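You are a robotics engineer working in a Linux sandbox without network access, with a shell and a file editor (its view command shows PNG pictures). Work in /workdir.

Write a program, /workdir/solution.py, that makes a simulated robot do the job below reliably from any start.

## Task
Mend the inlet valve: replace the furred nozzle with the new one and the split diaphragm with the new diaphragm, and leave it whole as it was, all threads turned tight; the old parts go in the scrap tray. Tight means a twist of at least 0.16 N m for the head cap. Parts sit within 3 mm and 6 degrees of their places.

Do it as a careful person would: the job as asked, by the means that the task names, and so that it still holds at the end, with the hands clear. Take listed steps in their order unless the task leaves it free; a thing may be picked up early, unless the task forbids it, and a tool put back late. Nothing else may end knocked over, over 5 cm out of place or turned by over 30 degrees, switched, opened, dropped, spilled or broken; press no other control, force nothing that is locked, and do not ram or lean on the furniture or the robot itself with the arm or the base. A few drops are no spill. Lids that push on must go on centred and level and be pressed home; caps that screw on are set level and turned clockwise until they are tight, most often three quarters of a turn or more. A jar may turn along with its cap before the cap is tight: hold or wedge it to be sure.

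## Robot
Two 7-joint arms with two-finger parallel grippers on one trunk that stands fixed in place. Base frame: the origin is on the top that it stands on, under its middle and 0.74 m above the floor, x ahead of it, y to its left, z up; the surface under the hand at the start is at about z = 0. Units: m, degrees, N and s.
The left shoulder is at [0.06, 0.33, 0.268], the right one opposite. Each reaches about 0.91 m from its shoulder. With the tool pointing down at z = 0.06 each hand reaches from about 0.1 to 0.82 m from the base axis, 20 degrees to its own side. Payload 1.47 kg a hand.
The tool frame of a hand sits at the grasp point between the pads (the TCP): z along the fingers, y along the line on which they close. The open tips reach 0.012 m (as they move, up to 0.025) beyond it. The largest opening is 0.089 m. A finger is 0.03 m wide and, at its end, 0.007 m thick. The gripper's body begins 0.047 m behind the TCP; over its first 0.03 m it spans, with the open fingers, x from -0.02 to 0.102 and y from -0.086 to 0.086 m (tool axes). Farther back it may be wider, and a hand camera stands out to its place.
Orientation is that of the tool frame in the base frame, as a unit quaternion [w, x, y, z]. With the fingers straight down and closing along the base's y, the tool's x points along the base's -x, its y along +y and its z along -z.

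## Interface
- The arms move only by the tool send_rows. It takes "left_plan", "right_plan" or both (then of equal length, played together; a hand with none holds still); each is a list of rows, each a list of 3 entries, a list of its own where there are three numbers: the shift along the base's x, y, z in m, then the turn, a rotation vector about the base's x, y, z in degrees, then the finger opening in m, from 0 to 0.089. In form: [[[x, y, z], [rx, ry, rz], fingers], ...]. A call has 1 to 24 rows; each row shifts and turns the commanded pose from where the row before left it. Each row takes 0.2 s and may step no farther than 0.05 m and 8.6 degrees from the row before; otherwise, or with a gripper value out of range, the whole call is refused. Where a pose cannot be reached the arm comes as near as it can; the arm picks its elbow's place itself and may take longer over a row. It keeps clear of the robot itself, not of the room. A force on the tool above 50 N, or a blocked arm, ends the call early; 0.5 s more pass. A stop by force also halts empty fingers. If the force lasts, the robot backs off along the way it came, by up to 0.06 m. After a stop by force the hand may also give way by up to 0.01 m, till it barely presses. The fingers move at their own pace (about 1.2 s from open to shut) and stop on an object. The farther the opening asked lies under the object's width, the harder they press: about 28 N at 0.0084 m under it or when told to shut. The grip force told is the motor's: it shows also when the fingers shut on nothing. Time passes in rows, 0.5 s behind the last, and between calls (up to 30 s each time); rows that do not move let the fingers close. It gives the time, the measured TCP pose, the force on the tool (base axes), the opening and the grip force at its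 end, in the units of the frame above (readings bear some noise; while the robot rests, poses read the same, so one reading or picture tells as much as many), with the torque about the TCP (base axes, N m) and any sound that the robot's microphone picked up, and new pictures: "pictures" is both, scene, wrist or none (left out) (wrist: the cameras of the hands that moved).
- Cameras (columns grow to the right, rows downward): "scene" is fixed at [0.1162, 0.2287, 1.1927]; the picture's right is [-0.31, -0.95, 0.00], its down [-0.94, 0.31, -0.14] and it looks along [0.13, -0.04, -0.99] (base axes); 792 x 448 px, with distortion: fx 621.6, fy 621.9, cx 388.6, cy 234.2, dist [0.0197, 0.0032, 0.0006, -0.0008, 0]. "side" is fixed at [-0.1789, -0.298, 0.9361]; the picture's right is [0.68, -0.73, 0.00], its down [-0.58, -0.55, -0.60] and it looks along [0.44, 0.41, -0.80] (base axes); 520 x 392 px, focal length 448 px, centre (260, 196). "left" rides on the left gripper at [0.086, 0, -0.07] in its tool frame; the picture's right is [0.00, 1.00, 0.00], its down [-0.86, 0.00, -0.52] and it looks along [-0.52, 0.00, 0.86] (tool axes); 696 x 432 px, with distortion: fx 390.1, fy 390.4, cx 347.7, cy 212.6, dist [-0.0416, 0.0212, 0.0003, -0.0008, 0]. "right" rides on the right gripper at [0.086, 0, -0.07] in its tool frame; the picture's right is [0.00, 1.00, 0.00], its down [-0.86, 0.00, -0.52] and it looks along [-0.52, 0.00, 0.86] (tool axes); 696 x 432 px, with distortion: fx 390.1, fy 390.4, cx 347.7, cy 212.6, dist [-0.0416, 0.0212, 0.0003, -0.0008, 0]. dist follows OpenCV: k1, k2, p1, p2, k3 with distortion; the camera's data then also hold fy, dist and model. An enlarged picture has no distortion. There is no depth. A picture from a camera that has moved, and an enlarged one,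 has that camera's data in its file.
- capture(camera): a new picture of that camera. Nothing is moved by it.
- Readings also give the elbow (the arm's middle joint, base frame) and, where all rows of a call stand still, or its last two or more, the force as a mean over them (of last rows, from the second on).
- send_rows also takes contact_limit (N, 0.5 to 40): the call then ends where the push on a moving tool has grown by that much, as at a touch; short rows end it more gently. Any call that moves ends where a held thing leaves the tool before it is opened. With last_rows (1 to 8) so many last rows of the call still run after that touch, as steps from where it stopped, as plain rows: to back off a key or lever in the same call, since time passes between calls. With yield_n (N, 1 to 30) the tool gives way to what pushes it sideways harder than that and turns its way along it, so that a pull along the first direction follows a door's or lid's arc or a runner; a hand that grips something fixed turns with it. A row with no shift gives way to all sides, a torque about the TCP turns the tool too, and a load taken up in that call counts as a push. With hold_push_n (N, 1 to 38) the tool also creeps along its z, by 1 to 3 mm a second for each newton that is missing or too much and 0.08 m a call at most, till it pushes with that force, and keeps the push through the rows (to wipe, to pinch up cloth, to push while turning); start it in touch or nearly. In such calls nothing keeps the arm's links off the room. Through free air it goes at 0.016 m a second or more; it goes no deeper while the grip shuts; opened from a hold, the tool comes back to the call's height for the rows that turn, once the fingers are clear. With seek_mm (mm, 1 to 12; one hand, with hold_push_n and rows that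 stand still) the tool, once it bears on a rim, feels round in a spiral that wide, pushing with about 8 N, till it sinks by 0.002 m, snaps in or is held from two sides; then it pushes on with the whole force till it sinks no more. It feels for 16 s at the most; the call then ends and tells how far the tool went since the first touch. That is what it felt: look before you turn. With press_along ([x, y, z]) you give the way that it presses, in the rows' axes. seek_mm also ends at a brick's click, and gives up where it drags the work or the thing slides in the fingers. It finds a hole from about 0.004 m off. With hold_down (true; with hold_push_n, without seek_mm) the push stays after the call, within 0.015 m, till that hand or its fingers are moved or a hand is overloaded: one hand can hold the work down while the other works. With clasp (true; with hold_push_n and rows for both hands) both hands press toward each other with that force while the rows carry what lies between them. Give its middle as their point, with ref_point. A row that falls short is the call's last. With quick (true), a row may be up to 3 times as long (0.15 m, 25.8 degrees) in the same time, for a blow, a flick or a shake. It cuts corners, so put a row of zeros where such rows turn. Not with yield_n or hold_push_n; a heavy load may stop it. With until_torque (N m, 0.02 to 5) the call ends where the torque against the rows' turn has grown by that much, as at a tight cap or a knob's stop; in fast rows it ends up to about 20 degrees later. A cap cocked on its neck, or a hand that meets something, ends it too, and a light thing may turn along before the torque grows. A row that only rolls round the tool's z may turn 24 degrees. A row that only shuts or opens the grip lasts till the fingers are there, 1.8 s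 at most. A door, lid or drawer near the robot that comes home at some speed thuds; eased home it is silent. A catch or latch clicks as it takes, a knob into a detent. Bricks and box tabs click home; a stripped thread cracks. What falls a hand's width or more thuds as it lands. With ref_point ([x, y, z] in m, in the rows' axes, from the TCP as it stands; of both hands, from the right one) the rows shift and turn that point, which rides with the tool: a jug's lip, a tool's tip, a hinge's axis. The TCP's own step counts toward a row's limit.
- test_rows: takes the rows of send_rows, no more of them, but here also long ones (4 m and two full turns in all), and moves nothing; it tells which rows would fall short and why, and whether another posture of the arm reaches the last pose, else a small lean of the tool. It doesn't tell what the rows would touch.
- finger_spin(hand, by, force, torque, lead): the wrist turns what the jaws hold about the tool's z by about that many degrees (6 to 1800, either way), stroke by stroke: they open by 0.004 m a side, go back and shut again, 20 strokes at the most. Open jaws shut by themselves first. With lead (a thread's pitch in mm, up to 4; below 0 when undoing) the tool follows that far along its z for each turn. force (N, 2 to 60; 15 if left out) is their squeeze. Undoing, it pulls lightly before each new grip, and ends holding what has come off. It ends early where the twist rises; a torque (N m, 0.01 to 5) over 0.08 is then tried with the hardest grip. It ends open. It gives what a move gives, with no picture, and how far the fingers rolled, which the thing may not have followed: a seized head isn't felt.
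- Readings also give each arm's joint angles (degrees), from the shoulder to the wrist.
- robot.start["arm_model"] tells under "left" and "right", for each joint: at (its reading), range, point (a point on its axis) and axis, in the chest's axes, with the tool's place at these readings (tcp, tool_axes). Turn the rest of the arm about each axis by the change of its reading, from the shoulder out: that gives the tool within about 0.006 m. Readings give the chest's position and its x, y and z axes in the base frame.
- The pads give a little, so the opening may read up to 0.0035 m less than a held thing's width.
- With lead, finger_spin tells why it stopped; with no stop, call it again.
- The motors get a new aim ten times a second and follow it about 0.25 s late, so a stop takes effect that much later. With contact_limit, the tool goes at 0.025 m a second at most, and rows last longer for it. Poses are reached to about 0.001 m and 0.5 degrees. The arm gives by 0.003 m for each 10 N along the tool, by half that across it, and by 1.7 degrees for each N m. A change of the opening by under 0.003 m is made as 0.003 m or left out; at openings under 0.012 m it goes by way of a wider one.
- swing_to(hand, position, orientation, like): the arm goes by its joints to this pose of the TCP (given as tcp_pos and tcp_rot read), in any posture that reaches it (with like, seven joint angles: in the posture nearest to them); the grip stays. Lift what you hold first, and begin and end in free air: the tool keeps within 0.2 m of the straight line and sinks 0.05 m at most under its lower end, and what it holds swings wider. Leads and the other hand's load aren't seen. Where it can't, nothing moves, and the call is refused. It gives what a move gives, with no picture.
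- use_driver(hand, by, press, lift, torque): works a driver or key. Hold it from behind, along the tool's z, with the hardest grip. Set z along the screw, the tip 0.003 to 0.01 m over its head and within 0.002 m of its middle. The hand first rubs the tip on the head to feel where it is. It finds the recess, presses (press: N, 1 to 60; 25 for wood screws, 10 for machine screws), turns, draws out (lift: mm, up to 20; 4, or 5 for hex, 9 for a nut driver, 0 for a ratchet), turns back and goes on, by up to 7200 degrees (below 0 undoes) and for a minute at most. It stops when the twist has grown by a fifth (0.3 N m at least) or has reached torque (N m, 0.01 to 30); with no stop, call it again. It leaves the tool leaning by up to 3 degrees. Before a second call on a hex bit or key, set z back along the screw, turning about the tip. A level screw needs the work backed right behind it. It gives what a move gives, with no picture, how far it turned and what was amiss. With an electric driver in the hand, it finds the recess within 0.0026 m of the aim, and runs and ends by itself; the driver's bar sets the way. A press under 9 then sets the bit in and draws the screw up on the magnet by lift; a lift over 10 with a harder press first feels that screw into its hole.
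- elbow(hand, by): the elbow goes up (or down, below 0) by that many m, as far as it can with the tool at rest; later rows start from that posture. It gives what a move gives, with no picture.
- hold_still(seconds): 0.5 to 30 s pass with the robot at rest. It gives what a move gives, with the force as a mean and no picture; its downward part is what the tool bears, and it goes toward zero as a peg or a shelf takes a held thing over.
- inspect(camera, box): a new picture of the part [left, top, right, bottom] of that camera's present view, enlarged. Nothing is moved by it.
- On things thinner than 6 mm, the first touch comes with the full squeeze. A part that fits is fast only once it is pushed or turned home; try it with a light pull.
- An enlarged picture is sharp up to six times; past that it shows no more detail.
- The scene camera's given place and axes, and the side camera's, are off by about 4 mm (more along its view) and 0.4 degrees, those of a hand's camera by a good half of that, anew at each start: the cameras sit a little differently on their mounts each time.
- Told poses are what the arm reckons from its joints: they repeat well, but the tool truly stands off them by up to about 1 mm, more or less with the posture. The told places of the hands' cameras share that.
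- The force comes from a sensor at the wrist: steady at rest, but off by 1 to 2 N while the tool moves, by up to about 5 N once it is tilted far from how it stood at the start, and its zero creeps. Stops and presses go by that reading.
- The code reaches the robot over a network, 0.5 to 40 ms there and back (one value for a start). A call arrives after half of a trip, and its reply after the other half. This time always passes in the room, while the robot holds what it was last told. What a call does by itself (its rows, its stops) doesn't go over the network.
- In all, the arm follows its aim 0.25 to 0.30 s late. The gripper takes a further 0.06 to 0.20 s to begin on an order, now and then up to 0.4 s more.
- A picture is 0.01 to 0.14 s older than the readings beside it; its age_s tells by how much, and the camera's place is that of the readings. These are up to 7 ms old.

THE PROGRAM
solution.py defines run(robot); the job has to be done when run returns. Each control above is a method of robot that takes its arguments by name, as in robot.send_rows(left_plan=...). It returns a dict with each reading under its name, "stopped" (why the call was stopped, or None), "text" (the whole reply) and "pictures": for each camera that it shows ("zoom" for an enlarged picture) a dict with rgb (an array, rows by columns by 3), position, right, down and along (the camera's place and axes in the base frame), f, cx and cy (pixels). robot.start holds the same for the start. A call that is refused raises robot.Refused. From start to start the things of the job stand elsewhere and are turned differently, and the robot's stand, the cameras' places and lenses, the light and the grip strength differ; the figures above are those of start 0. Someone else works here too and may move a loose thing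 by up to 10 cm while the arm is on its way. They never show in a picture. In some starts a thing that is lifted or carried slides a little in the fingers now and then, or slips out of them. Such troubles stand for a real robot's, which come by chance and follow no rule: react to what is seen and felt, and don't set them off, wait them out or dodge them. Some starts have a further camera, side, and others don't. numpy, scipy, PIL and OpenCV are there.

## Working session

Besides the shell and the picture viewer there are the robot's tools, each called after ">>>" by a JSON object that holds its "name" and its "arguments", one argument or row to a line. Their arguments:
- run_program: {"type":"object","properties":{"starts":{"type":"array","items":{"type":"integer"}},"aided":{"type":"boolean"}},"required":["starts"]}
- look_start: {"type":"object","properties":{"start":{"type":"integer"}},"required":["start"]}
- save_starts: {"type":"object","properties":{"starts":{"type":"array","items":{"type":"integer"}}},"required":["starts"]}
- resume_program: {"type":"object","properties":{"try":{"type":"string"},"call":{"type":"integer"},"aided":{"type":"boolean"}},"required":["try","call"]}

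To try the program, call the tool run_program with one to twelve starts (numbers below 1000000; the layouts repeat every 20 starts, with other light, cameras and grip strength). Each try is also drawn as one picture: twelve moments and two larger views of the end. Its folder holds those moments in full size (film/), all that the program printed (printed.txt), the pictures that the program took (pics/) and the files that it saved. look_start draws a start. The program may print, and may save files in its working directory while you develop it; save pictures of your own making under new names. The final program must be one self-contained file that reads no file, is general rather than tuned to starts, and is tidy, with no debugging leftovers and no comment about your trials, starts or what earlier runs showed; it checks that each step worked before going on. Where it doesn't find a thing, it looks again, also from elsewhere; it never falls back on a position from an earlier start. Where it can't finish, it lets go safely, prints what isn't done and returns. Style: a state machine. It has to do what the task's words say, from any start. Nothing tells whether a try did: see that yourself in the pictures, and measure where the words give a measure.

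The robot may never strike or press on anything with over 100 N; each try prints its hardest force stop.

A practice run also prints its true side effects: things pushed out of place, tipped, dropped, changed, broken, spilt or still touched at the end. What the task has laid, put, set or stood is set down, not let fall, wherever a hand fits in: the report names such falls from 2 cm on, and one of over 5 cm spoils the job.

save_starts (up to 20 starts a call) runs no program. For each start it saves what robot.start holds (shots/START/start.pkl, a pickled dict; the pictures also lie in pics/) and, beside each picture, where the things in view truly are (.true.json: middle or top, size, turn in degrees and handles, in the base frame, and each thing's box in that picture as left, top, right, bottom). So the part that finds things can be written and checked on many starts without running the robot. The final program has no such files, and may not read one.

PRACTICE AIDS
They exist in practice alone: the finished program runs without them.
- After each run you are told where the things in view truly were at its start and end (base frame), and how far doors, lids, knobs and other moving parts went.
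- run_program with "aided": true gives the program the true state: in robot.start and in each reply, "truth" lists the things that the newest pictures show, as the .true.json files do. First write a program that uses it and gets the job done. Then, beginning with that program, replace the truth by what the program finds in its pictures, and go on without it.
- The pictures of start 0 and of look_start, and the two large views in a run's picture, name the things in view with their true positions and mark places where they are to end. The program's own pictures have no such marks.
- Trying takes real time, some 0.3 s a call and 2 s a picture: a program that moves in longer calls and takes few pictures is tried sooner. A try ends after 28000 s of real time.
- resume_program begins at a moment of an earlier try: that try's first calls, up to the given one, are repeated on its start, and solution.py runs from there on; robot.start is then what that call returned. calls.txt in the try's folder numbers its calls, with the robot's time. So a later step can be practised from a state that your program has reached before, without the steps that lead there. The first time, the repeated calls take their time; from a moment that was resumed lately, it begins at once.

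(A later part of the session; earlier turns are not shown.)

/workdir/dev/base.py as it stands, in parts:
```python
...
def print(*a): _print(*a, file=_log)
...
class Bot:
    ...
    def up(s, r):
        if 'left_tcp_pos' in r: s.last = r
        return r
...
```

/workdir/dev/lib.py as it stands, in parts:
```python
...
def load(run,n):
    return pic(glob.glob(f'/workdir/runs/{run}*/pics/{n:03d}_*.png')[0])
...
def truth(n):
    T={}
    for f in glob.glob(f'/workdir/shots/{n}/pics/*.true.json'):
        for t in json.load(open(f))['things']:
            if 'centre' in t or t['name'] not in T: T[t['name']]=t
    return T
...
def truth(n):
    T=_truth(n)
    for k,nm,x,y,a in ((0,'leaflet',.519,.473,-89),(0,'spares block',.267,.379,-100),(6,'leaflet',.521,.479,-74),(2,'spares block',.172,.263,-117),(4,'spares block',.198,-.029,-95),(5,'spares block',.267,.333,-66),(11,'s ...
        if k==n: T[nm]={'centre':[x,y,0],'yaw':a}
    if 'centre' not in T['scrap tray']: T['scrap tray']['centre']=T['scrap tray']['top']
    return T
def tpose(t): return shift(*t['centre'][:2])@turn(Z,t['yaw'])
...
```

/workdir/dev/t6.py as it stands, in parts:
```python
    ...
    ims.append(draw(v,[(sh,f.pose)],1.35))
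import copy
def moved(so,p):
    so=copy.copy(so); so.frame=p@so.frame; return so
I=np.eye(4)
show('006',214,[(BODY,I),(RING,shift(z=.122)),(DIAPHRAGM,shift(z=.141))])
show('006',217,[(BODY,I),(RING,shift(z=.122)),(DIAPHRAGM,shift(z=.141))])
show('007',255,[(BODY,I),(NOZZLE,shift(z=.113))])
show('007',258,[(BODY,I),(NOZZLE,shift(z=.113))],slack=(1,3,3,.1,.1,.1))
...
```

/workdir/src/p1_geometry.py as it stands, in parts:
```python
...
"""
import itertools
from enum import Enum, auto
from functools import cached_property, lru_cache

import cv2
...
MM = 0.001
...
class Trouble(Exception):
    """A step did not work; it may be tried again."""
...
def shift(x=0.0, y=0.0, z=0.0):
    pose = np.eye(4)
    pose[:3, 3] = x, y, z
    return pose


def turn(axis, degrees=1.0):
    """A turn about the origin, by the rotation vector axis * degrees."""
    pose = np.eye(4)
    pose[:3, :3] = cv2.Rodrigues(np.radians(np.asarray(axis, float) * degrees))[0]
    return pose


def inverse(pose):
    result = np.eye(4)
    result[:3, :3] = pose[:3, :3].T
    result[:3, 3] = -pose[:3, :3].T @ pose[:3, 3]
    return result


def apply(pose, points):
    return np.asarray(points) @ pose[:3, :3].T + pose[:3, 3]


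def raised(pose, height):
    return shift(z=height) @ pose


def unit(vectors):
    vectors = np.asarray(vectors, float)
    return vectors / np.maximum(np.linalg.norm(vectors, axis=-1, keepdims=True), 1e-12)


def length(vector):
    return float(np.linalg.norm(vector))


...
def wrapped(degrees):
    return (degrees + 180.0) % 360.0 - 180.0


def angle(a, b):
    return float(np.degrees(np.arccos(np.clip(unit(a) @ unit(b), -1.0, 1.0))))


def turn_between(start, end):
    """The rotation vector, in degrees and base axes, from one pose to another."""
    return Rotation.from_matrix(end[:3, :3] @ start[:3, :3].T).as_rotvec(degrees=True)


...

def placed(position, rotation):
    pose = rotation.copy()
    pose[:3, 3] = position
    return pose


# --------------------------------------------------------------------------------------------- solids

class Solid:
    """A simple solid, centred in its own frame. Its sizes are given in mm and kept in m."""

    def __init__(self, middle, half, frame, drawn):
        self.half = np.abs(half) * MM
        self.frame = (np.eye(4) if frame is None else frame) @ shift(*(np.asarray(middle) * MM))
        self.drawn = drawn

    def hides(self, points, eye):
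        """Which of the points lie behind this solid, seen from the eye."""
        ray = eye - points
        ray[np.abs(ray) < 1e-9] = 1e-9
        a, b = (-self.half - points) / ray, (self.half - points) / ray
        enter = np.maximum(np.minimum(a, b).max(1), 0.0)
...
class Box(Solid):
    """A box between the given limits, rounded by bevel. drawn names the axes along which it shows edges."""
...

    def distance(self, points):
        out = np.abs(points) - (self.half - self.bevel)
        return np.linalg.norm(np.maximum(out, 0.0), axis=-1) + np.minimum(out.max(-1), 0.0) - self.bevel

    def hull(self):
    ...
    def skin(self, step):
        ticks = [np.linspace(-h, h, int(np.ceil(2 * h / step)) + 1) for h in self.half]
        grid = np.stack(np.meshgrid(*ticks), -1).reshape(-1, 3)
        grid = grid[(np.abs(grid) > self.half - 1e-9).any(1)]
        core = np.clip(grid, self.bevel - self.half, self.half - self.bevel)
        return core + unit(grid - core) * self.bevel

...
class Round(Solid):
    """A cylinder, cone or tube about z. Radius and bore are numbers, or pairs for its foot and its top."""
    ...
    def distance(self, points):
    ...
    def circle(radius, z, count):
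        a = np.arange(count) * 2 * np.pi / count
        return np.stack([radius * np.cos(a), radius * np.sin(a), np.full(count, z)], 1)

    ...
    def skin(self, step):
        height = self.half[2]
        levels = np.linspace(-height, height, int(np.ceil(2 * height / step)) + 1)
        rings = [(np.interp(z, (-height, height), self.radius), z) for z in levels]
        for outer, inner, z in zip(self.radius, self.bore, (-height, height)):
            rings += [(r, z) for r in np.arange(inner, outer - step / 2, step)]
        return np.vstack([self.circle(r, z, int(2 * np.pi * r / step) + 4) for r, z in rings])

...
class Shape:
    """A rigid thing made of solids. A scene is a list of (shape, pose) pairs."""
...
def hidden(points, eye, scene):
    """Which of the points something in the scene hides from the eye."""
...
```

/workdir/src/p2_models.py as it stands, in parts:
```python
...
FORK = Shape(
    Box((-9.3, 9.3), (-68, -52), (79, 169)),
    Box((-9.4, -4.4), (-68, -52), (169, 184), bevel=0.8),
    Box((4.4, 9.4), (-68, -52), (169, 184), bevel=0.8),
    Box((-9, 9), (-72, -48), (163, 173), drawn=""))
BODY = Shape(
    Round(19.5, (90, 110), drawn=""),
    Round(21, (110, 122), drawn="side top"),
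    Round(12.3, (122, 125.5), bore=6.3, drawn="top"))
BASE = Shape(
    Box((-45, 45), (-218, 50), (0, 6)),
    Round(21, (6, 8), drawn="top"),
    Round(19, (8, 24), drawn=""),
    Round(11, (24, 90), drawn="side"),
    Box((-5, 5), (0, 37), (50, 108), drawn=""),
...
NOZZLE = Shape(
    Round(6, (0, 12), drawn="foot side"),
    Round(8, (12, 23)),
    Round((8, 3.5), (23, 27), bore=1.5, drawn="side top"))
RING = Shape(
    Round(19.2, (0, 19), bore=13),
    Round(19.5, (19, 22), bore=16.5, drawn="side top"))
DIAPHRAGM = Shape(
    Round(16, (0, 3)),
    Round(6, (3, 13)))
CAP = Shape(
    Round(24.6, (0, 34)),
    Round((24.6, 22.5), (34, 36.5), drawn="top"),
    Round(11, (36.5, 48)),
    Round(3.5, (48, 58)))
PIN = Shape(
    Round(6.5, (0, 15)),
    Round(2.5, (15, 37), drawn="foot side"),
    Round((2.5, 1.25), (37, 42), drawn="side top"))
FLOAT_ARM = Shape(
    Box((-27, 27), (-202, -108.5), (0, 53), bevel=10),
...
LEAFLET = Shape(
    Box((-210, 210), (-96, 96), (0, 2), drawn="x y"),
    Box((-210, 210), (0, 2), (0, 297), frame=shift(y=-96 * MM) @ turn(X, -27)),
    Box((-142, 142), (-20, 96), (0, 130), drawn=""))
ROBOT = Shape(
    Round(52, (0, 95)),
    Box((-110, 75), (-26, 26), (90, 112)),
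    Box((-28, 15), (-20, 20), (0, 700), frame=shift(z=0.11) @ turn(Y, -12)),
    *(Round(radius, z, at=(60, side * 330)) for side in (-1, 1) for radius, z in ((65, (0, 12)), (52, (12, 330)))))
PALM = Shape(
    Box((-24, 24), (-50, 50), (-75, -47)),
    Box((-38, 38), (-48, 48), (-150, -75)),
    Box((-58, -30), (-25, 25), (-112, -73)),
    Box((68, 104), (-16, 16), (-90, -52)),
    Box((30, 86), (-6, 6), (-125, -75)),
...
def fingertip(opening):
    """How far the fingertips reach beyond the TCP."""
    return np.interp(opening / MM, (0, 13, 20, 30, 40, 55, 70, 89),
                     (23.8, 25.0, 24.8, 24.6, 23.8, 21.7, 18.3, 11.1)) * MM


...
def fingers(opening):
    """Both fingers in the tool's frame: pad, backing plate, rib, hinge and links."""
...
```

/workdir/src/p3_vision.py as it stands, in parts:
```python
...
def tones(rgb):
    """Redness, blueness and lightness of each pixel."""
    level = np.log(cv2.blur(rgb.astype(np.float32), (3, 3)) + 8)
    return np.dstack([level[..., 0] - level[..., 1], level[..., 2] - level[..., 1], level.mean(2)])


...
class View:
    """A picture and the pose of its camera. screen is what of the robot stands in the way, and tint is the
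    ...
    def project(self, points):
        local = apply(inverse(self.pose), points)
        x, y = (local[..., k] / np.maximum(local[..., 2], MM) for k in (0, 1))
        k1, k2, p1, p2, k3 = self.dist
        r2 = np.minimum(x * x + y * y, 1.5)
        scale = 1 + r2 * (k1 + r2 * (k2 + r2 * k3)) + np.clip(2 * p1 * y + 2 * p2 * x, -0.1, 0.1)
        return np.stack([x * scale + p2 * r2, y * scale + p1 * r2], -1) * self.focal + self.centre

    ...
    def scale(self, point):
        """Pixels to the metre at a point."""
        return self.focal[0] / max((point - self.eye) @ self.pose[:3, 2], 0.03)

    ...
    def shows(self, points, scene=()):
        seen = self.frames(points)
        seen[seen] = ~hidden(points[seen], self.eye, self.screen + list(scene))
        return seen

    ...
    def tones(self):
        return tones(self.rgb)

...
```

```bash
cd /workdir; python3 - <<'E'
s=open('src/p1_geometry.py').read()
s=s.replace('''import itertools
from enum import Enum, auto
from functools import cached_property, lru_cache
''','''import copy
import itertools
from collections import Counter
from enum import Enum
from functools import cached_property, lru_cache
from typing import NamedTuple
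''')
s=s.replace('''def unit(vectors):''','''def backed(pose, distance):
    """A tool's pose, drawn back along its fingers."""
    return pose @ shift(z=-distance)


def unit(vectors):''')
s=s.replace('''def placed(position, rotation):
    pose = rotation.copy()
    pose[:3, 3] = position
    return pose
''','''def placed(position, rotation):
    pose = rotation.copy()
    pose[:3, 3] = position
    return pose


def stepped(pose, step, spin):
    """The pose after a shift and a turn about its own origin, both in base axes."""
    return placed(pose[:3, 3] + step, turn(spin) @ pose)


def apart(a, b):
    return length(a[:3, 3] - b[:3, 3])


def line(start, end, step, degrees=8.0):
    """Evenly spaced poses after start, up to end."""
    way, spin = end[:3, 3] - start[:3, 3], turn_between(start, end)
    count = int(max(length(way) / step, length(spin) / degrees)) + 1
    return [stepped(start, way * k / count, spin * k / count) for k in range(1, count + 1)]
''')
s=s.replace('''    def distance(self, points):
        return np.min([solid.distance(apply(inverse(solid.frame), points)) for solid in self.solids], 0)

''','''    def at(self, pose):
        """Its solids, moved by the pose."""
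        solids = [copy.copy(solid) for solid in self.solids]
        for solid in solids:
            solid.frame = pose @ solid.frame
        return solids

''')
open('src/p1_geometry.py','w').write(s)

s=open('src/p2_models.py').read()
a=s.index('FLOAT_ARM = '); b=s.index('TRAY = ')
s=s[:a]+'''FLOAT = Box((-38.5, 55), (-27, 27), (0, 53), bevel=10)
FLOAT_ARM = Shape(
    FLOAT,
    Box((-153, 19.5), (-3.8, 3.8), (63, 72.8), bevel=0.5),
    Box((-95, -79), (-3.8, 3.8), (60, 74.2), bevel=0.5),
    Box((1, 15), (-3.5, 3.5), (53, 63), drawn=""))
'''+s[b:]
s+='''

class Seat(NamedTuple):
    """A part's place in the valve, in the valve's frame."""
    pose: np.ndarray
    depth: float                  # how far the part goes in
    host: Shape                   # what shows where the seat is
    mouth: tuple                  # the middle of the seat's opening
    way: np.ndarray = Z           # the direction in which the part comes out
    sight: tuple = (0.015, 0.0)   # the tool's x and y at which the mouth shows past the held part


NOZZLE_POSE, RING_POSE, DIAPHRAGM_POSE, CAP_POSE = (shift(z=z * MM) for z in (113, 122, 141, 112.4))
FLOAT_POSE = shift(0, -0.147, 0.110) @ turn(Z, -90)
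PIN_POSE = shift(-0.0245, -0.06, 0.177) @ turn(Y, 90)
CAP_TRAVEL, CAP_LEAD = 10 * MM, 2.5 * MM

NOZZLE_SEAT = Seat(NOZZLE_POSE, 12 * MM, BODY, (0, 0, 0.125))
RING_SEAT = Seat(RING_POSE, 18 * MM, Shape(*BODY.solids, *NOZZLE.at(NOZZLE_POSE)), (0, 0, 0.125))
DIAPHRAGM_SEAT = Seat(DIAPHRAGM_POSE, 3 * MM, Shape(*RING.at(RING_POSE)), (0, 0, 0.144))
CAP_SEAT = Seat(raised(CAP_POSE, CAP_TRAVEL), 32 * MM,
                Shape(*BODY.solids, *RING.at(RING_POSE), *DIAPHRAGM.at(DIAPHRAGM_POSE)), (0, 0, 0.144))
FLOAT_SEAT = Seat(FLOAT_POSE, 14 * MM, FORK, (0, -0.06, 0.18), sight=(0.06, 0.03))
PIN_SEAT = Seat(PIN_POSE, 27 * MM, Shape(*FORK.solids, *FLOAT_ARM.at(FLOAT_POSE)[1:]), (0, -0.06, 0.18), way=-X)
STAND = Shape(*BASE.solids, *BODY.solids, *FORK.solids)
WHOLE_VALVE = Shape(*STAND.solids, *CAP.at(CAP_POSE), *FLOAT_ARM.at(FLOAT_POSE), *PIN.at(PIN_POSE))


class Thing:
    """Something on the table, and where it is believed to be.

    colour is that of its patch, which is the whole shape unless given. outline is a solid whose top is
    looked for while the thing stands upright.
    """

    def __init__(self, name, shape, colour, outline=None, patch=None):
        self.name, self.shape, self.colour, self.outline = name, shape, colour, outline
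        self.patch = patch or shape
        self.pose = None

    @property
    def middle(self):
        return apply(self.pose, self.shape.middle)


class Part(Thing):
    """A loose part of the valve. The fingers close along its y on a width, between two heights; all in mm."""

    def __init__(self, name, shape, colour, seat, width, between, enough, avoid=None, is_round=True, **looks):
        super().__init__(name, shape, colour, **looks)
        self.seat, self.is_round, self.avoid = seat, is_round, avoid
        self.width, self.between, self.enough = width * MM, np.array(between) * MM, enough * MM
        self.opening, self.squeeze = self.width + 13 * MM, max(self.width - 10 * MM, 3 * MM)
        self.fitted = False       # whether it is in its seat
        self.measured = False     # whether its pose is good enough to plan a grip on

    def alike(self, pose):
        """All poses in which it looks the same as in this one."""
        if not self.is_round:
            return pose[None]
        axis = pose[:3, 2]
        level = unit(np.cross(Z, axis) if 1 < angle(axis, Z) < 179 else np.cross(axis, X))
        pose = pose.copy()
        pose[:3, :2] = np.column_stack([np.cross(level, axis), level])
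        return np.array([pose @ turn(Z, spin) for spin in range(0, 360, 15)])

    def resting(self, tilt):
        """Its pose on the table, with its middle over the origin, when tipped about y by that much."""
        pose = turn(Y, tilt) @ shift(*-self.shape.middle)
        return raised(pose, -apply(pose, self.shape.corners)[:, 2].min())
'''
open('src/p2_models.py','w').write(s)
E
cat > src/p4_arm.py <<'E'


# ----------------------------------------------------------------------------------------------- arms

WIDE_OPEN = 0.089


class Arm:
    """The kinematics of one arm, with the elbow up.

    Its polar coordinates are the azimuth, radius and height of the TCP about the shoulder, the spin of the
    tool, which is 0 with the camera outwards, and two numbers for the tool's lean.
    """

    def __init__(self, start, side, tool):
        model = start["arm_model"][side]
        chest = np.array(start["chest axes"]).T
        self.points = np.array(model["point"]) @ chest.T + start["chest position"]
        self.axes = unit(np.array(model["axis"]) @ chest.T)
        self.at, self.limits, self.tool = np.array(model["at"]), np.array(model["range"]), tool
        self.base = self.points[0, :2]
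        self.inward = -np.sign(self.base[1])

    def polar(self, poses):
        offset, x, z = poses[..., :2, 3] - self.base, poses[..., :3, 0], poses[..., :3, 2]
        levelled = x[..., :2] + z[..., :2] * x[..., 2:] / np.maximum(1 - z[..., 2:], 1e-6)
        azimuth, spin, towards = (np.degrees(np.arctan2(v[..., 1], v[..., 0])) for v in (offset, levelled, z))
        lean, towards = np.degrees(np.arccos(np.clip(-z[..., 2], -1, 1))), np.radians(towards - azimuth)
        return np.stack([azimuth, np.linalg.norm(offset, axis=-1), poses[..., 2, 3], wrapped(spin - azimuth),
                         lean * np.sin(towards), -lean * np.cos(towards)], -1)

    def pose(self, azimuth, radius, height, spin=0.0, *lean):
        return (shift(*self.base, height) @ turn(Z, azimuth) @ shift(radius) @ turn([*(lean or (0, 0)), 0])
                @ turn(Z, spin) @ turn(X, 180))

    def sweep(self, start, end, step):
        """Poses after start, up to end, along a line in polar coordinates."""
        a, b = self.polar(start), self.polar(end)
        count = 1
        while True:
            poses = [self.pose(*(a + (b - a) * k / count)) for k in range(count + 1)]
            excess = max(max(apart(p, q) / step, length(turn_between(p, q)) / 8) for p, q in zip(poses, poses[1:]))
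            if excess <= 1 and np.abs(b - a).max() < 30 * count:
                return poses[1:]
            count = max(int(count * excess), count) + 1

    def awkwardness(self, poses):
        """A first guess at how badly each of the poses suits the arm."""
        _, radius, _, spin, *lean = self.polar(poses).T
        lean, spin = np.hypot(*lean), np.abs(spin)
        cost = ((lean / 40) ** 2 + spin / 900 + np.maximum(spin - 115, 0) / 40
                + 15 * np.maximum(0.24 - radius, 0) + 10 * np.maximum(radius - 0.6, 0))
        return np.where((lean > 66) | (spin > 152) | (radius < 0.13) | (radius > 0.82), np.inf, cost)

    def chain(self, joints):
        """The tool's pose, and a point and the axis of each joint."""
        pose, points, axes = np.eye(4), [], []
        for point, axis, change in zip(self.points, self.axes, joints - self.at):
            points.append(apply(pose, point))
            axes.append(pose[:3, :3] @ axis)
            pose = pose @ shift(*point) @ turn(axis, change) @ shift(*-point)
        return pose @ self.tool, np.array(points), np.array(axes)

    def solve(self, pose):
        """Joint angles well within their limits that give the pose, or None."""
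        azimuth, _, _, spin, _, _ = self.polar(pose)
        joints = np.array([azimuth * self.inward, 0, 0, 90, 0, 90, -spin * self.inward])
        for _ in range(40):
            tool, points, axes = self.chain(joints)
            error = np.concatenate([pose[:3, 3] - tool[:3, 3], 0.3 * np.radians(turn_between(tool, pose))])
            if length(error) < 0.5 * MM:
                return joints if (np.abs(joints - self.limits.mean(1)) < np.ptp(self.limits, axis=1) / 2 - 12).all() else None
            slope = np.hstack([np.cross(axes, tool[:3, 3] - points), 0.3 * axes]).T
            slope[:, 2] = 0
            step = np.degrees(slope.T @ np.linalg.solve(slope @ slope.T + 1e-4 * np.eye(6), error))
            joints = joints + step * min(1.0, 25 / np.abs(step).max())
        return None

    def wrist(self, joints):
        """Points along the middle of the forearm's outer half and of the wrist."""
        points = self.chain(joints)[1]
        return np.vstack([np.linspace(points[3], points[5], 9)[4:], (points[5] + points[6]) / 2])


class Hand:
    """One arm's gripper, force sensor and camera. aim is the commanded pose, and pose the measured one."""

    def __init__(self, robot, side):
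        self.robot, self.side = robot, side
        self.note(robot.start)
        self.arm = Arm(robot.start, side, self.pose)
        self.aim, self.opening = self.pose, WIDE_OPEN
        self.lens = robot.start["pictures"][side]
        self.mount = inverse(self.pose) @ View(self.lens).pose
        self.tint = (0.0, 0.0)
        self.load = self.hold = None      # the part in the fingers, and its pose in the tool's frame
        self.home = self.arm.pose(-55 * self.arm.inward, 0.33, 0.40)

    def note(self, reply):
        w, x, y, z = reply[self.side + "_tcp_rot"]
        self.pose = shift(*reply[self.side + "_tcp_pos"])
        self.pose[:3, :3] = Rotation.from_quat([x, y, z, w]).as_matrix()
        self.width = reply[self.side + "_grip_width"]
        self.force, self.torque = np.array(reply[self.side + "_ft_force"]), np.array(reply[self.side + "_torque"])
        self.settled = False

    def settle(self):
        if not self.settled:
            self.note(self.robot.hold_still(seconds=0.5))
            self.settled = True

    def rows(self, path):
        """Rows through the poses, and the aim that they leave after the robot's rounding."""
        rows, aim = [], self.aim
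        for pose in path:
            step, spin = np.round(pose[:3, 3] - aim[:3, 3], 4), np.round(turn_between(aim, pose), 1)
            rows.append([step.tolist(), spin.tolist(), round(float(self.opening), 4)])
            aim = stepped(aim, step, spin)
        return {self.side + "_plan": rows}, aim

    def can_follow(self, path):
        picks = np.linspace(0, len(path) - 1, min(len(path), 24)).round().astype(int)
        reply = self.robot.test_rows(**self.rows([path[k] for k in picks])[0])
        return not any("would fall short" in key for key in reply)

    def follow(self, path, **limits):
        """Goes through the poses, one a row. Tells whether something stopped it."""
        for first in range(0, len(path), 24):
            plan, self.aim = self.rows(path[first:first + 24])
            reply = self.robot.send_rows(**plan, **limits)
            self.note(reply)
            if reply["stopped"]:
                self.aim = self.pose
            self.check_load()
            if reply["stopped"]:
                return True
        return False

    def go(self, path, **limits):
        """Follows a path through free air."""
        if self.follow(path, **limits):
            raise Trouble(f"the {self.side} hand met something on its way")
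        for _ in range(3):
            if apart(self.pose, path[-1]) < 1.5 * MM and length(turn_between(self.pose, path[-1])) < 1.0:
                return
            if self.settled:
                self.aim = self.pose
                self.follow(line(self.aim, path[-1], 0.01), contact_limit=10)
            self.settle()
        if apart(self.pose, path[-1]) > 4 * MM or length(turn_between(self.pose, path[-1])) > 2.5:
            self.aim = self.pose
            raise Trouble(f"the {self.side} hand fell short of its goal")

    def go_straight(self, goal, step=0.02, **limits):
        self.go(line(self.aim, goal, step), **limits)

    def feel(self, goal, force, step=MM):
        """Creeps towards the goal. Tells whether it touched something on the way."""
        return self.follow(line(self.aim, goal, step), contact_limit=force)

    def swing_home(self):
        """Takes the home pose by the joints, so that the posture is known too."""
        x, y, z, w = Rotation.from_matrix(self.home[:3, :3]).as_quat().tolist()
        self.note(self.robot.swing_to(hand=self.side, position=self.home[:3, 3].tolist(), orientation=[w, x, y, z],
                                      like=self.arm.solve(self.home).tolist()))
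        self.aim = self.home if apart(self.pose, self.home) < 3 * MM else self.pose

    def grip(self, opening):
        self.opening = opening
        self.follow([self.aim])

    def open(self, opening):
        self.load = self.hold = None
        self.grip(opening)

    def close_on(self, part):
        self.grip(part.squeeze)
        if abs(self.width - part.width + 0.5 * MM) > 3.2 * MM:
            self.open(part.opening)
            raise Trouble(f"the fingers did not close on the {part.name}")

    def check_load(self):
        if self.load and self.width < self.load.width - 4.5 * MM:
            part, part.pose, part.measured = self.load, self.pose @ self.hold, False
            self.load = self.hold = None
            raise Trouble(f"the {part.name} slipped out of the fingers")

    def look(self, point=None, radius=None, past_load=True):
        """A view from the hand's camera, enlarged round the point if one is given."""
        self.settle()
        camera, screen = self.pose @ self.mount, [(fingers(round(self.width, 4)), self.pose)]
        if self.load and past_load:
            screen.append((self.load.shape, self.pose @ self.hold))
        if point is not None:
            whole = View(self.lens, camera)
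            half = np.clip(radius * whole.scale(point), 42, None) * whole.size / whole.size[1]
            if half[1] < 0.4 * whole.size[1]:
                middle = np.clip(whole.project(point), half, whole.size - half - 1)
                box = np.concatenate([middle - half, middle + half]).round().astype(int).tolist()
                return View(self.robot.inspect(camera=self.side, box=box)["pictures"]["zoom"], camera, screen, self.tint)
        return View(self.robot.capture(camera=self.side)["pictures"][self.side], camera, screen, self.tint)

    def calibrate(self, views):
        """Corrects the camera's mount by where the fingers show, and learns the table's tint."""
        seen = [View({**self.lens, "rgb": view.rgb}, self.mount) for view in views]
        fit = Fit(fingers(round(self.width, 4)), np.eye(4), seen, (10, 10, 10, 0.3, 0.3, 0.3))
        if fit.support < 0.55:
            raise Trouble(f"the {self.side} camera does not show its fingers")
        correction = inverse(self.mount) @ inverse(fit.pose) @ self.mount
        self.mount = self.mount @ correction
        self.tint = np.median(np.vstack([view.tones[view.unscreened] for view in views]), 0)[:2]
        return [View({**self.lens, "rgb": view.rgb}, view.pose @ correction, view.screen, self.tint) for view in views]
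E
cat > src/p5_plan.py <<'E'


# ------------------------------------------------------------------------------------------- planning

HOVER = 50 * MM
STROKE = 45.0
TOUCHING = 1.4 * MM


class Places(NamedTuple):
    """Poses that a part may have, what each costs, and the direction in which it comes and goes."""
    poses: np.ndarray
    costs: object = 0.0
    way: np.ndarray = Z


def cheapest(guesses, extra, patience):
    """The index and cost of the best choice, where extra(index) is added to a guess but is slow to work out."""
    best, least, since = None, np.inf, 0
    for index in np.argsort(guesses):
        if guesses[index] >= least - 0.05 or since > (patience if best is not None else 12 * patience):
            break
        cost, since = guesses[index] + extra(index), since + 1
        if cost < least:
            best, least, since = index, cost, 0
    return best, least


@lru_cache(maxsize=None)
def grasps(part):
    """The tool's poses in a part's frame that give the pads enough of it, each with a cost."""
    found = []
    heights = np.linspace(*part.between, 41)
    pitches = [(pitch, 0) for pitch in range(-180, 180, 15)] if part.is_round else [(0, 0), (0, 180)]
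    for (pitch, flip), ahead, deep in itertools.product(pitches, range(-15, 16, 3), np.arange(-3, 16, 1.5)):
        pose = (shift(z=heights.mean()) @ turn(Y, pitch) @ turn(Z, flip) @ turn(Y, 180)
                @ shift(ahead * MM, 0, deep * MM - fingertip(part.width)))
        x, _, z = apply(inverse(pose), np.outer(heights, Z)).T
        inside = np.minimum(15 * MM - np.abs(x), fingertip(part.width) - MM - z)
        held = (inside > 0).mean() * np.ptp(heights)
        if held < 0.55 * part.enough or inside.max() < 3 * MM:
            continue
        if part.avoid and part.avoid.distance(apply(inverse(part.avoid.frame) @ pose, finger_points(part))).min() < MM:
            continue
        found.append((pose, 2 * max(1 - held / part.enough, 0) + 0.4 * max(1 - inside.max() / (7 * MM), 0)
                      + abs(ahead) / 60 + abs(deep) / 200 + flip / 180))
    return np.array([pose for pose, _ in found]), np.array([cost for _, cost in found])


@lru_cache(maxsize=None)
def finger_points(part):
    """Points on the fingers, both open for the part and shut on it."""
    return np.vstack([fingers(round(opening, 4)).skin(4.5 * MM) for opening in (part.opening, part.width)])


class Planner:
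    """Chooses grips and paths that keep a hand clear of the table and of the things in a scene."""

    def __init__(self, hand, scene, banned=()):
        self.hand, self.arm, self.scene, self.banned = hand, hand.arm, scene, banned
        self.solids = [(solid, inverse(pose @ solid.frame)) for shape, pose in scene for solid in shape.solids]
        hulls = [apply(pose, hull) for shape, pose in scene for hull in shape.hulls]
        self.lows, self.highs = np.array([h.min(0) for h in hulls]), np.array([h.max(0) for h in hulls])

    def clearance(self, points, enough=0.025):
        least = min(points[:, 2].min(), enough)
        near = ((self.lows < points.max(0) + enough) & (self.highs > points.min(0) - enough)).all(1)
        for k in np.flatnonzero(near):
            close = points[((points > self.lows[k] - enough) & (points < self.highs[k] + enough)).all(1)]
            if len(close):
                solid, back = self.solids[k]
                least = min(least, solid.distance(apply(back, close)).min())
        return least

    def room(self, pose, points):
        """The clearance of the hand at a pose; points are those of its fingers and its load."""
        palm = self.clearance(apply(pose, PALM.skin(14 * MM)), 0.03) - 5 * MM
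        return palm if palm < 0 else min(palm, self.clearance(apply(pose, points)))

    def reaches(self, pose):
        if any(side == self.hand.side and apart(pose, bad) < 0.025 and length(turn_between(pose, bad)) < 20
               for side, bad in self.banned):
            return False
        joints = self.arm.solve(pose)
        return joints is not None and self.clearance(self.arm.wrist(joints), 0.07) > 0.06

    def crowding(self, pose, part, way):
        """The cost of having the fingers round a part at this pose, and of getting there and away."""
        points = finger_points(part)
        if self.room(pose, points) < TOUCHING:
            return np.inf
        around = [backed(pose, d) for d in (8 * MM, 25 * MM, HOVER)] + [shift(*way * d) @ pose for d in (0.02, HOVER)]
        room = min(self.room(other, points) for other in around)
        if room < TOUCHING or not all(self.reaches(other) for other in (pose, around[2], around[4])):
            return np.inf
        return max(9 * MM - room, 0) / (5 * MM)

    def guesses(self, places, grasp, part):
        poses = places.poses @ grasp
        corners = fingers(round(part.width, 4)).hulls
        tips = np.vstack([corners[1], corners[len(corners) // 2 + 1]])
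        lowest = (poses[:, 2, :3] @ tips.T).min(1) + poses[:, 2, 3]
        return np.where(lowest < TOUCHING, np.inf, self.arm.awkwardness(poses) + places.costs)

    def visit(self, places, grasp, part):
        """The best of the places for a part that is held with this grasp, and its cost."""
        best, cost = cheapest(self.guesses(places, grasp, part),
                              lambda k: self.crowding(places.poses[k] @ grasp, part, places.way), 6)
        return (None if best is None else places.poses[best]), cost

    def pick(self, part, starts, goals):
        """The tool's pose for picking a part up so that it can be put in one of the goals, and the cost."""
        poses, costs = grasps(part)
        guesses = np.array([[self.guesses(places, pose, part).min() for places in (starts, goals)] for pose in poses])
        found = {}

        def extra(k):
            found[k], cost = self.visit(starts, poses[k], part)
            return cost if found[k] is None else cost + self.visit(goals, poses[k], part)[1] - guesses[k].sum()

        best, cost = cheapest(costs + guesses.sum(1), extra, 20)
        return (None if best is None else found[best] @ poses[best]), cost

    def twisting_grip(self, part, pose):
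        """The tool's pose on the cap in the middle of a stroke, and the cost."""
        grasp = shift(z=part.between.mean() + fingertip(part.width) - 3 * MM) @ turn(Y, 180)
        strokes = np.array([part.alike(pose) @ turn(Z, by) @ grasp for by in (0, -STROKE, STROKE)])
        best, cost = cheapest(self.arm.awkwardness(strokes).max(1),
                              lambda k: max(self.crowding(other, part, Z) for other in strokes[:, k]), 24)
        return (None if best is None else strokes[0, best]), cost

    def outlook(self, point, radius, earlier=()):
        """A pose from which the camera sees all round the point, and from another side than the earlier eyes."""
        poses = np.array([shift(*point) @ turn(Z, spin) @ turn(Y, 180 + lean) @ shift(-0.02 + 0.22 * height, 0, -height)
                          for spin in range(0, 360, 20) for lean in (0, -20, 20)
                          for height in np.array([0.11, 0.18, 0.28]) + radius])
        eyes = (poses @ self.hand.mount)[:, :3, 3]
        guesses = self.arm.awkwardness(poses) + 4 * np.linalg.norm(eyes - point, axis=1)
        for eye in earlier:
            guesses += np.maximum(50 - np.degrees(np.arccos(np.clip(unit(eyes - point) @ unit(eye - point), -1, 1))), 0) / 15
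        probes = point + Round.circle(min(radius, 0.02), 0.004, 8)

        def extra(k):
            if self.room(poses[k], self.points()) < 0.02 or not self.reaches(poses[k]):
                return np.inf
            return 4 * hidden(probes, eyes[k], self.scene).mean()

        best, cost = cheapest(guesses, extra, 25)
        return (None if best is None else poses[best]), cost

    def points(self):
        """Points on the fingers as they are, and on what they hold."""
        points = fingers(round(self.hand.width, 3)).skin(7 * MM)
        if self.hand.load:
            points = np.vstack([points, apply(self.hand.hold, self.hand.load.shape.skin(6 * MM))])
        return points

    def path(self, goal, step=0.03):
        """A path up, across and down to the goal, as low as keeps clear."""
        start, points = self.hand.aim, self.points()
        needed = min(0.018, self.room(start, points) - MM, self.room(goal, points) - MM)
        best, most = None, -np.inf
        for height in np.arange(max(start[2, 3], goal[2, 3]), max(start[2, 3], goal[2, 3], 0.5) + MM, 0.025):
            corners = [start] + [raised(pose, height - pose[2, 3]) for pose in (start, goal)] + [goal]
            legs = [(a, b) for a, b in zip(corners, corners[1:]) if not np.allclose(a, b)] or [(start, goal)]
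            room = min(self.room(pose, points) for leg in legs for pose in self.arm.sweep(*leg, 0.015))
            if room > most:
                best, most = legs, room
            if room >= needed:
                break
        if most < min(needed, 4 * MM):
            raise Trouble(f"no clear path for the {self.hand.side} hand")
        return [pose for leg in best for pose in self.arm.sweep(*leg, step)]
E
cat > dev/t13.py <<'E'
exec(open('/workdir/dev/lib.py').read())
class R: pass
r=R(); r.start=pickle.load(open('shots/1/start.pkl','rb'))
H={h:Hand(r,h) for h in ('left','right')}
for h in H.values():
    t=time.time(); print(h.side,h.arm.solve(h.home),time.time()-t, h.arm.polar(h.home))
    p=h.arm.pose(20,.4,.1,60,10,-25); print(h.arm.polar(p),h.arm.solve(p),p[:3,2])
# coverage of survey stations
grid=np.array([[x,y,0.012] for x in np.arange(.07,.62,.02) for y in np.arange(-.55,.56,.02)])
grid=grid[(np.hypot(grid[:,0]-.06,abs(grid[:,1])-.33)>.09)&(np.hypot(grid[:,0],grid[:,1])>.09)]
scenes=[]
for n in (0,8,9,13,19,3):
    T=truth(n); V=shift(*T['head cap']['centre'][:2]); sc=[(WHOLE_VALVE,V),(ROBOT,np.eye(4))]
    if 'leaflet' in T: sc.append((LEAFLET,tpose(T['leaflet'])))
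    scenes.append(sc)
free=[]
for sc in scenes:
    ok=np.ones(len(grid),bool)
    for sh,p in sc:
        for so in sh.solids: ok&=so.distance(apply(inverse(p@so.frame),grid))>0.015
    if len(sc)>2: q=apply(inverse(sc[2][1]),grid); ok&=~((abs(q[:,0])<.23)&(q[:,1]>-.11))
    free.append(ok)
free=np.concatenate(free)
C={}
for az in (-20,0,20,40,60,75):
  for rad in (.22,.3,.38,.46):
    for z in (.46,):
      for lean in (10,25):
        for spin in (0,):
            cov=0
            good=True
            for h in H.values():
                p=h.arm.pose(az*h.arm.inward,rad,z,spin,0,-lean)
                if h.arm.solve(p) is None or Planner(h,[(ROBOT,np.eye(4))]).room(p,fingers(.06).skin(.01))<0.024: good=False; break
                v=View(h.lens,p@h.mount,[(fingers(0.06),p)])
                cov=cov+np.concatenate([v.shows(grid,sc) for sc in scenes]).astype(int)
            if good: C[az,rad,z,lean]=cov[free]
print(len(C))
import itertools
for k in (2,3):
    res=[]
    for c in itertools.combinations(C,k):
        s=sum(C[x] for x in c); res.append(((s>=1).mean()*3+(s>=2).mean(),(s>=1).mean(),(s>=2).mean(),c))
    res.sort(reverse=True)
    for x in res[:5]: print(x)
E
time python3 dev/t13.py
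```

```text
left [-55.04 -26.62   0.   113.97   0.01  92.63  -0.07] 0.003515958786010742 [55.    0.33  0.4   0.   -0.   -0.  ]
[ 20.    0.4   0.1  60.   10.  -25. ] [-24.42  -8.08   0.   157.44 -58.61   9.11 112.05] [ 0.34  0.3  -0.89]
right [-54.99 -26.66   0.   113.99   0.01  92.68   0.01] 0.0025339126586914062 [-55.     0.33   0.4    0.    -0.    -0.  ]
[ 20.    0.4   0.1  60.   10.  -25. ] [  24.35   -8.11    0.    157.46   58.48    9.14 -112.01] [ 0.34  0.3  -0.89]
48
(np.float64(3.7663877266387726), np.float64(0.994979079497908), np.float64(0.7814504881450488), ((-20, 0.46, 0.46, 10), (60, 0.38, 0.46, 10)))
(np.float64(3.7608089260808923), np.float64(0.9919107391910739), np.float64(0.7850767085076709), ((-20, 0.46, 0.46, 10), (60, 0.3, 0.46, 10)))
(np.float64(3.7567642956764296), np.float64(0.9783821478382148), np.float64(0.8216178521617852), ((-20, 0.46, 0.46, 10), (40, 0.22, 0.46, 25)))
(np.float64(3.7517433751743376), np.float64(0.9746164574616457), np.float64(0.8278940027894003), ((-20, 0.46, 0.46, 10), (20, 0.22, 0.46, 25)))
(np.float64(3.7443514644351463), np.float64(0.9882845188284519), np.float64(0.7794979079497908), ((-20, 0.3, 0.46, 10), (0, 0.3, 0.46, 25)))
(np.float64(3.9662482566248256), np.float64(0.999302649930265), np.float64(0.9683403068340307), ((-20, 0.3, 0.46, 10), (-20, 0.46, 0.46, 10), (60, 0.38, 0.46, 10)))
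(np.float64(3.964016736401674), np.float64(0.999302649930265), np.float64(0.9661087866108786), ((-20, 0.22, 0.46, 10), (-20, 0.46, 0.46, 10), (60, 0.38, 0.46, 10)))
(np.float64(3.9627615062761503), np.float64(0.999442119944212), np.float64(0.9644351464435147), ((-20, 0.22, 0.46, 10), (-20, 0.46, 0.46, 10), (0, 0.3, 0.46, 25)))
(np.float64(3.961785216178521), np.float64(0.999442119944212), np.float64(0.9634588563458857), ((-20, 0.22, 0.46, 10), (-20, 0.46, 0.46, 10), (20, 0.38, 0.46, 25)))
(np.float64(3.9615062761506277), np.float64(0.999302649930265), np.float64(0.9635983263598327), ((-20, 0.46, 0.46, 10), (0, 0.22, 0.46, 10), (60, 0.38, 0.46, 10)))
real	0m10.112s
user	0m9.786s
sys	0m0.176s
```

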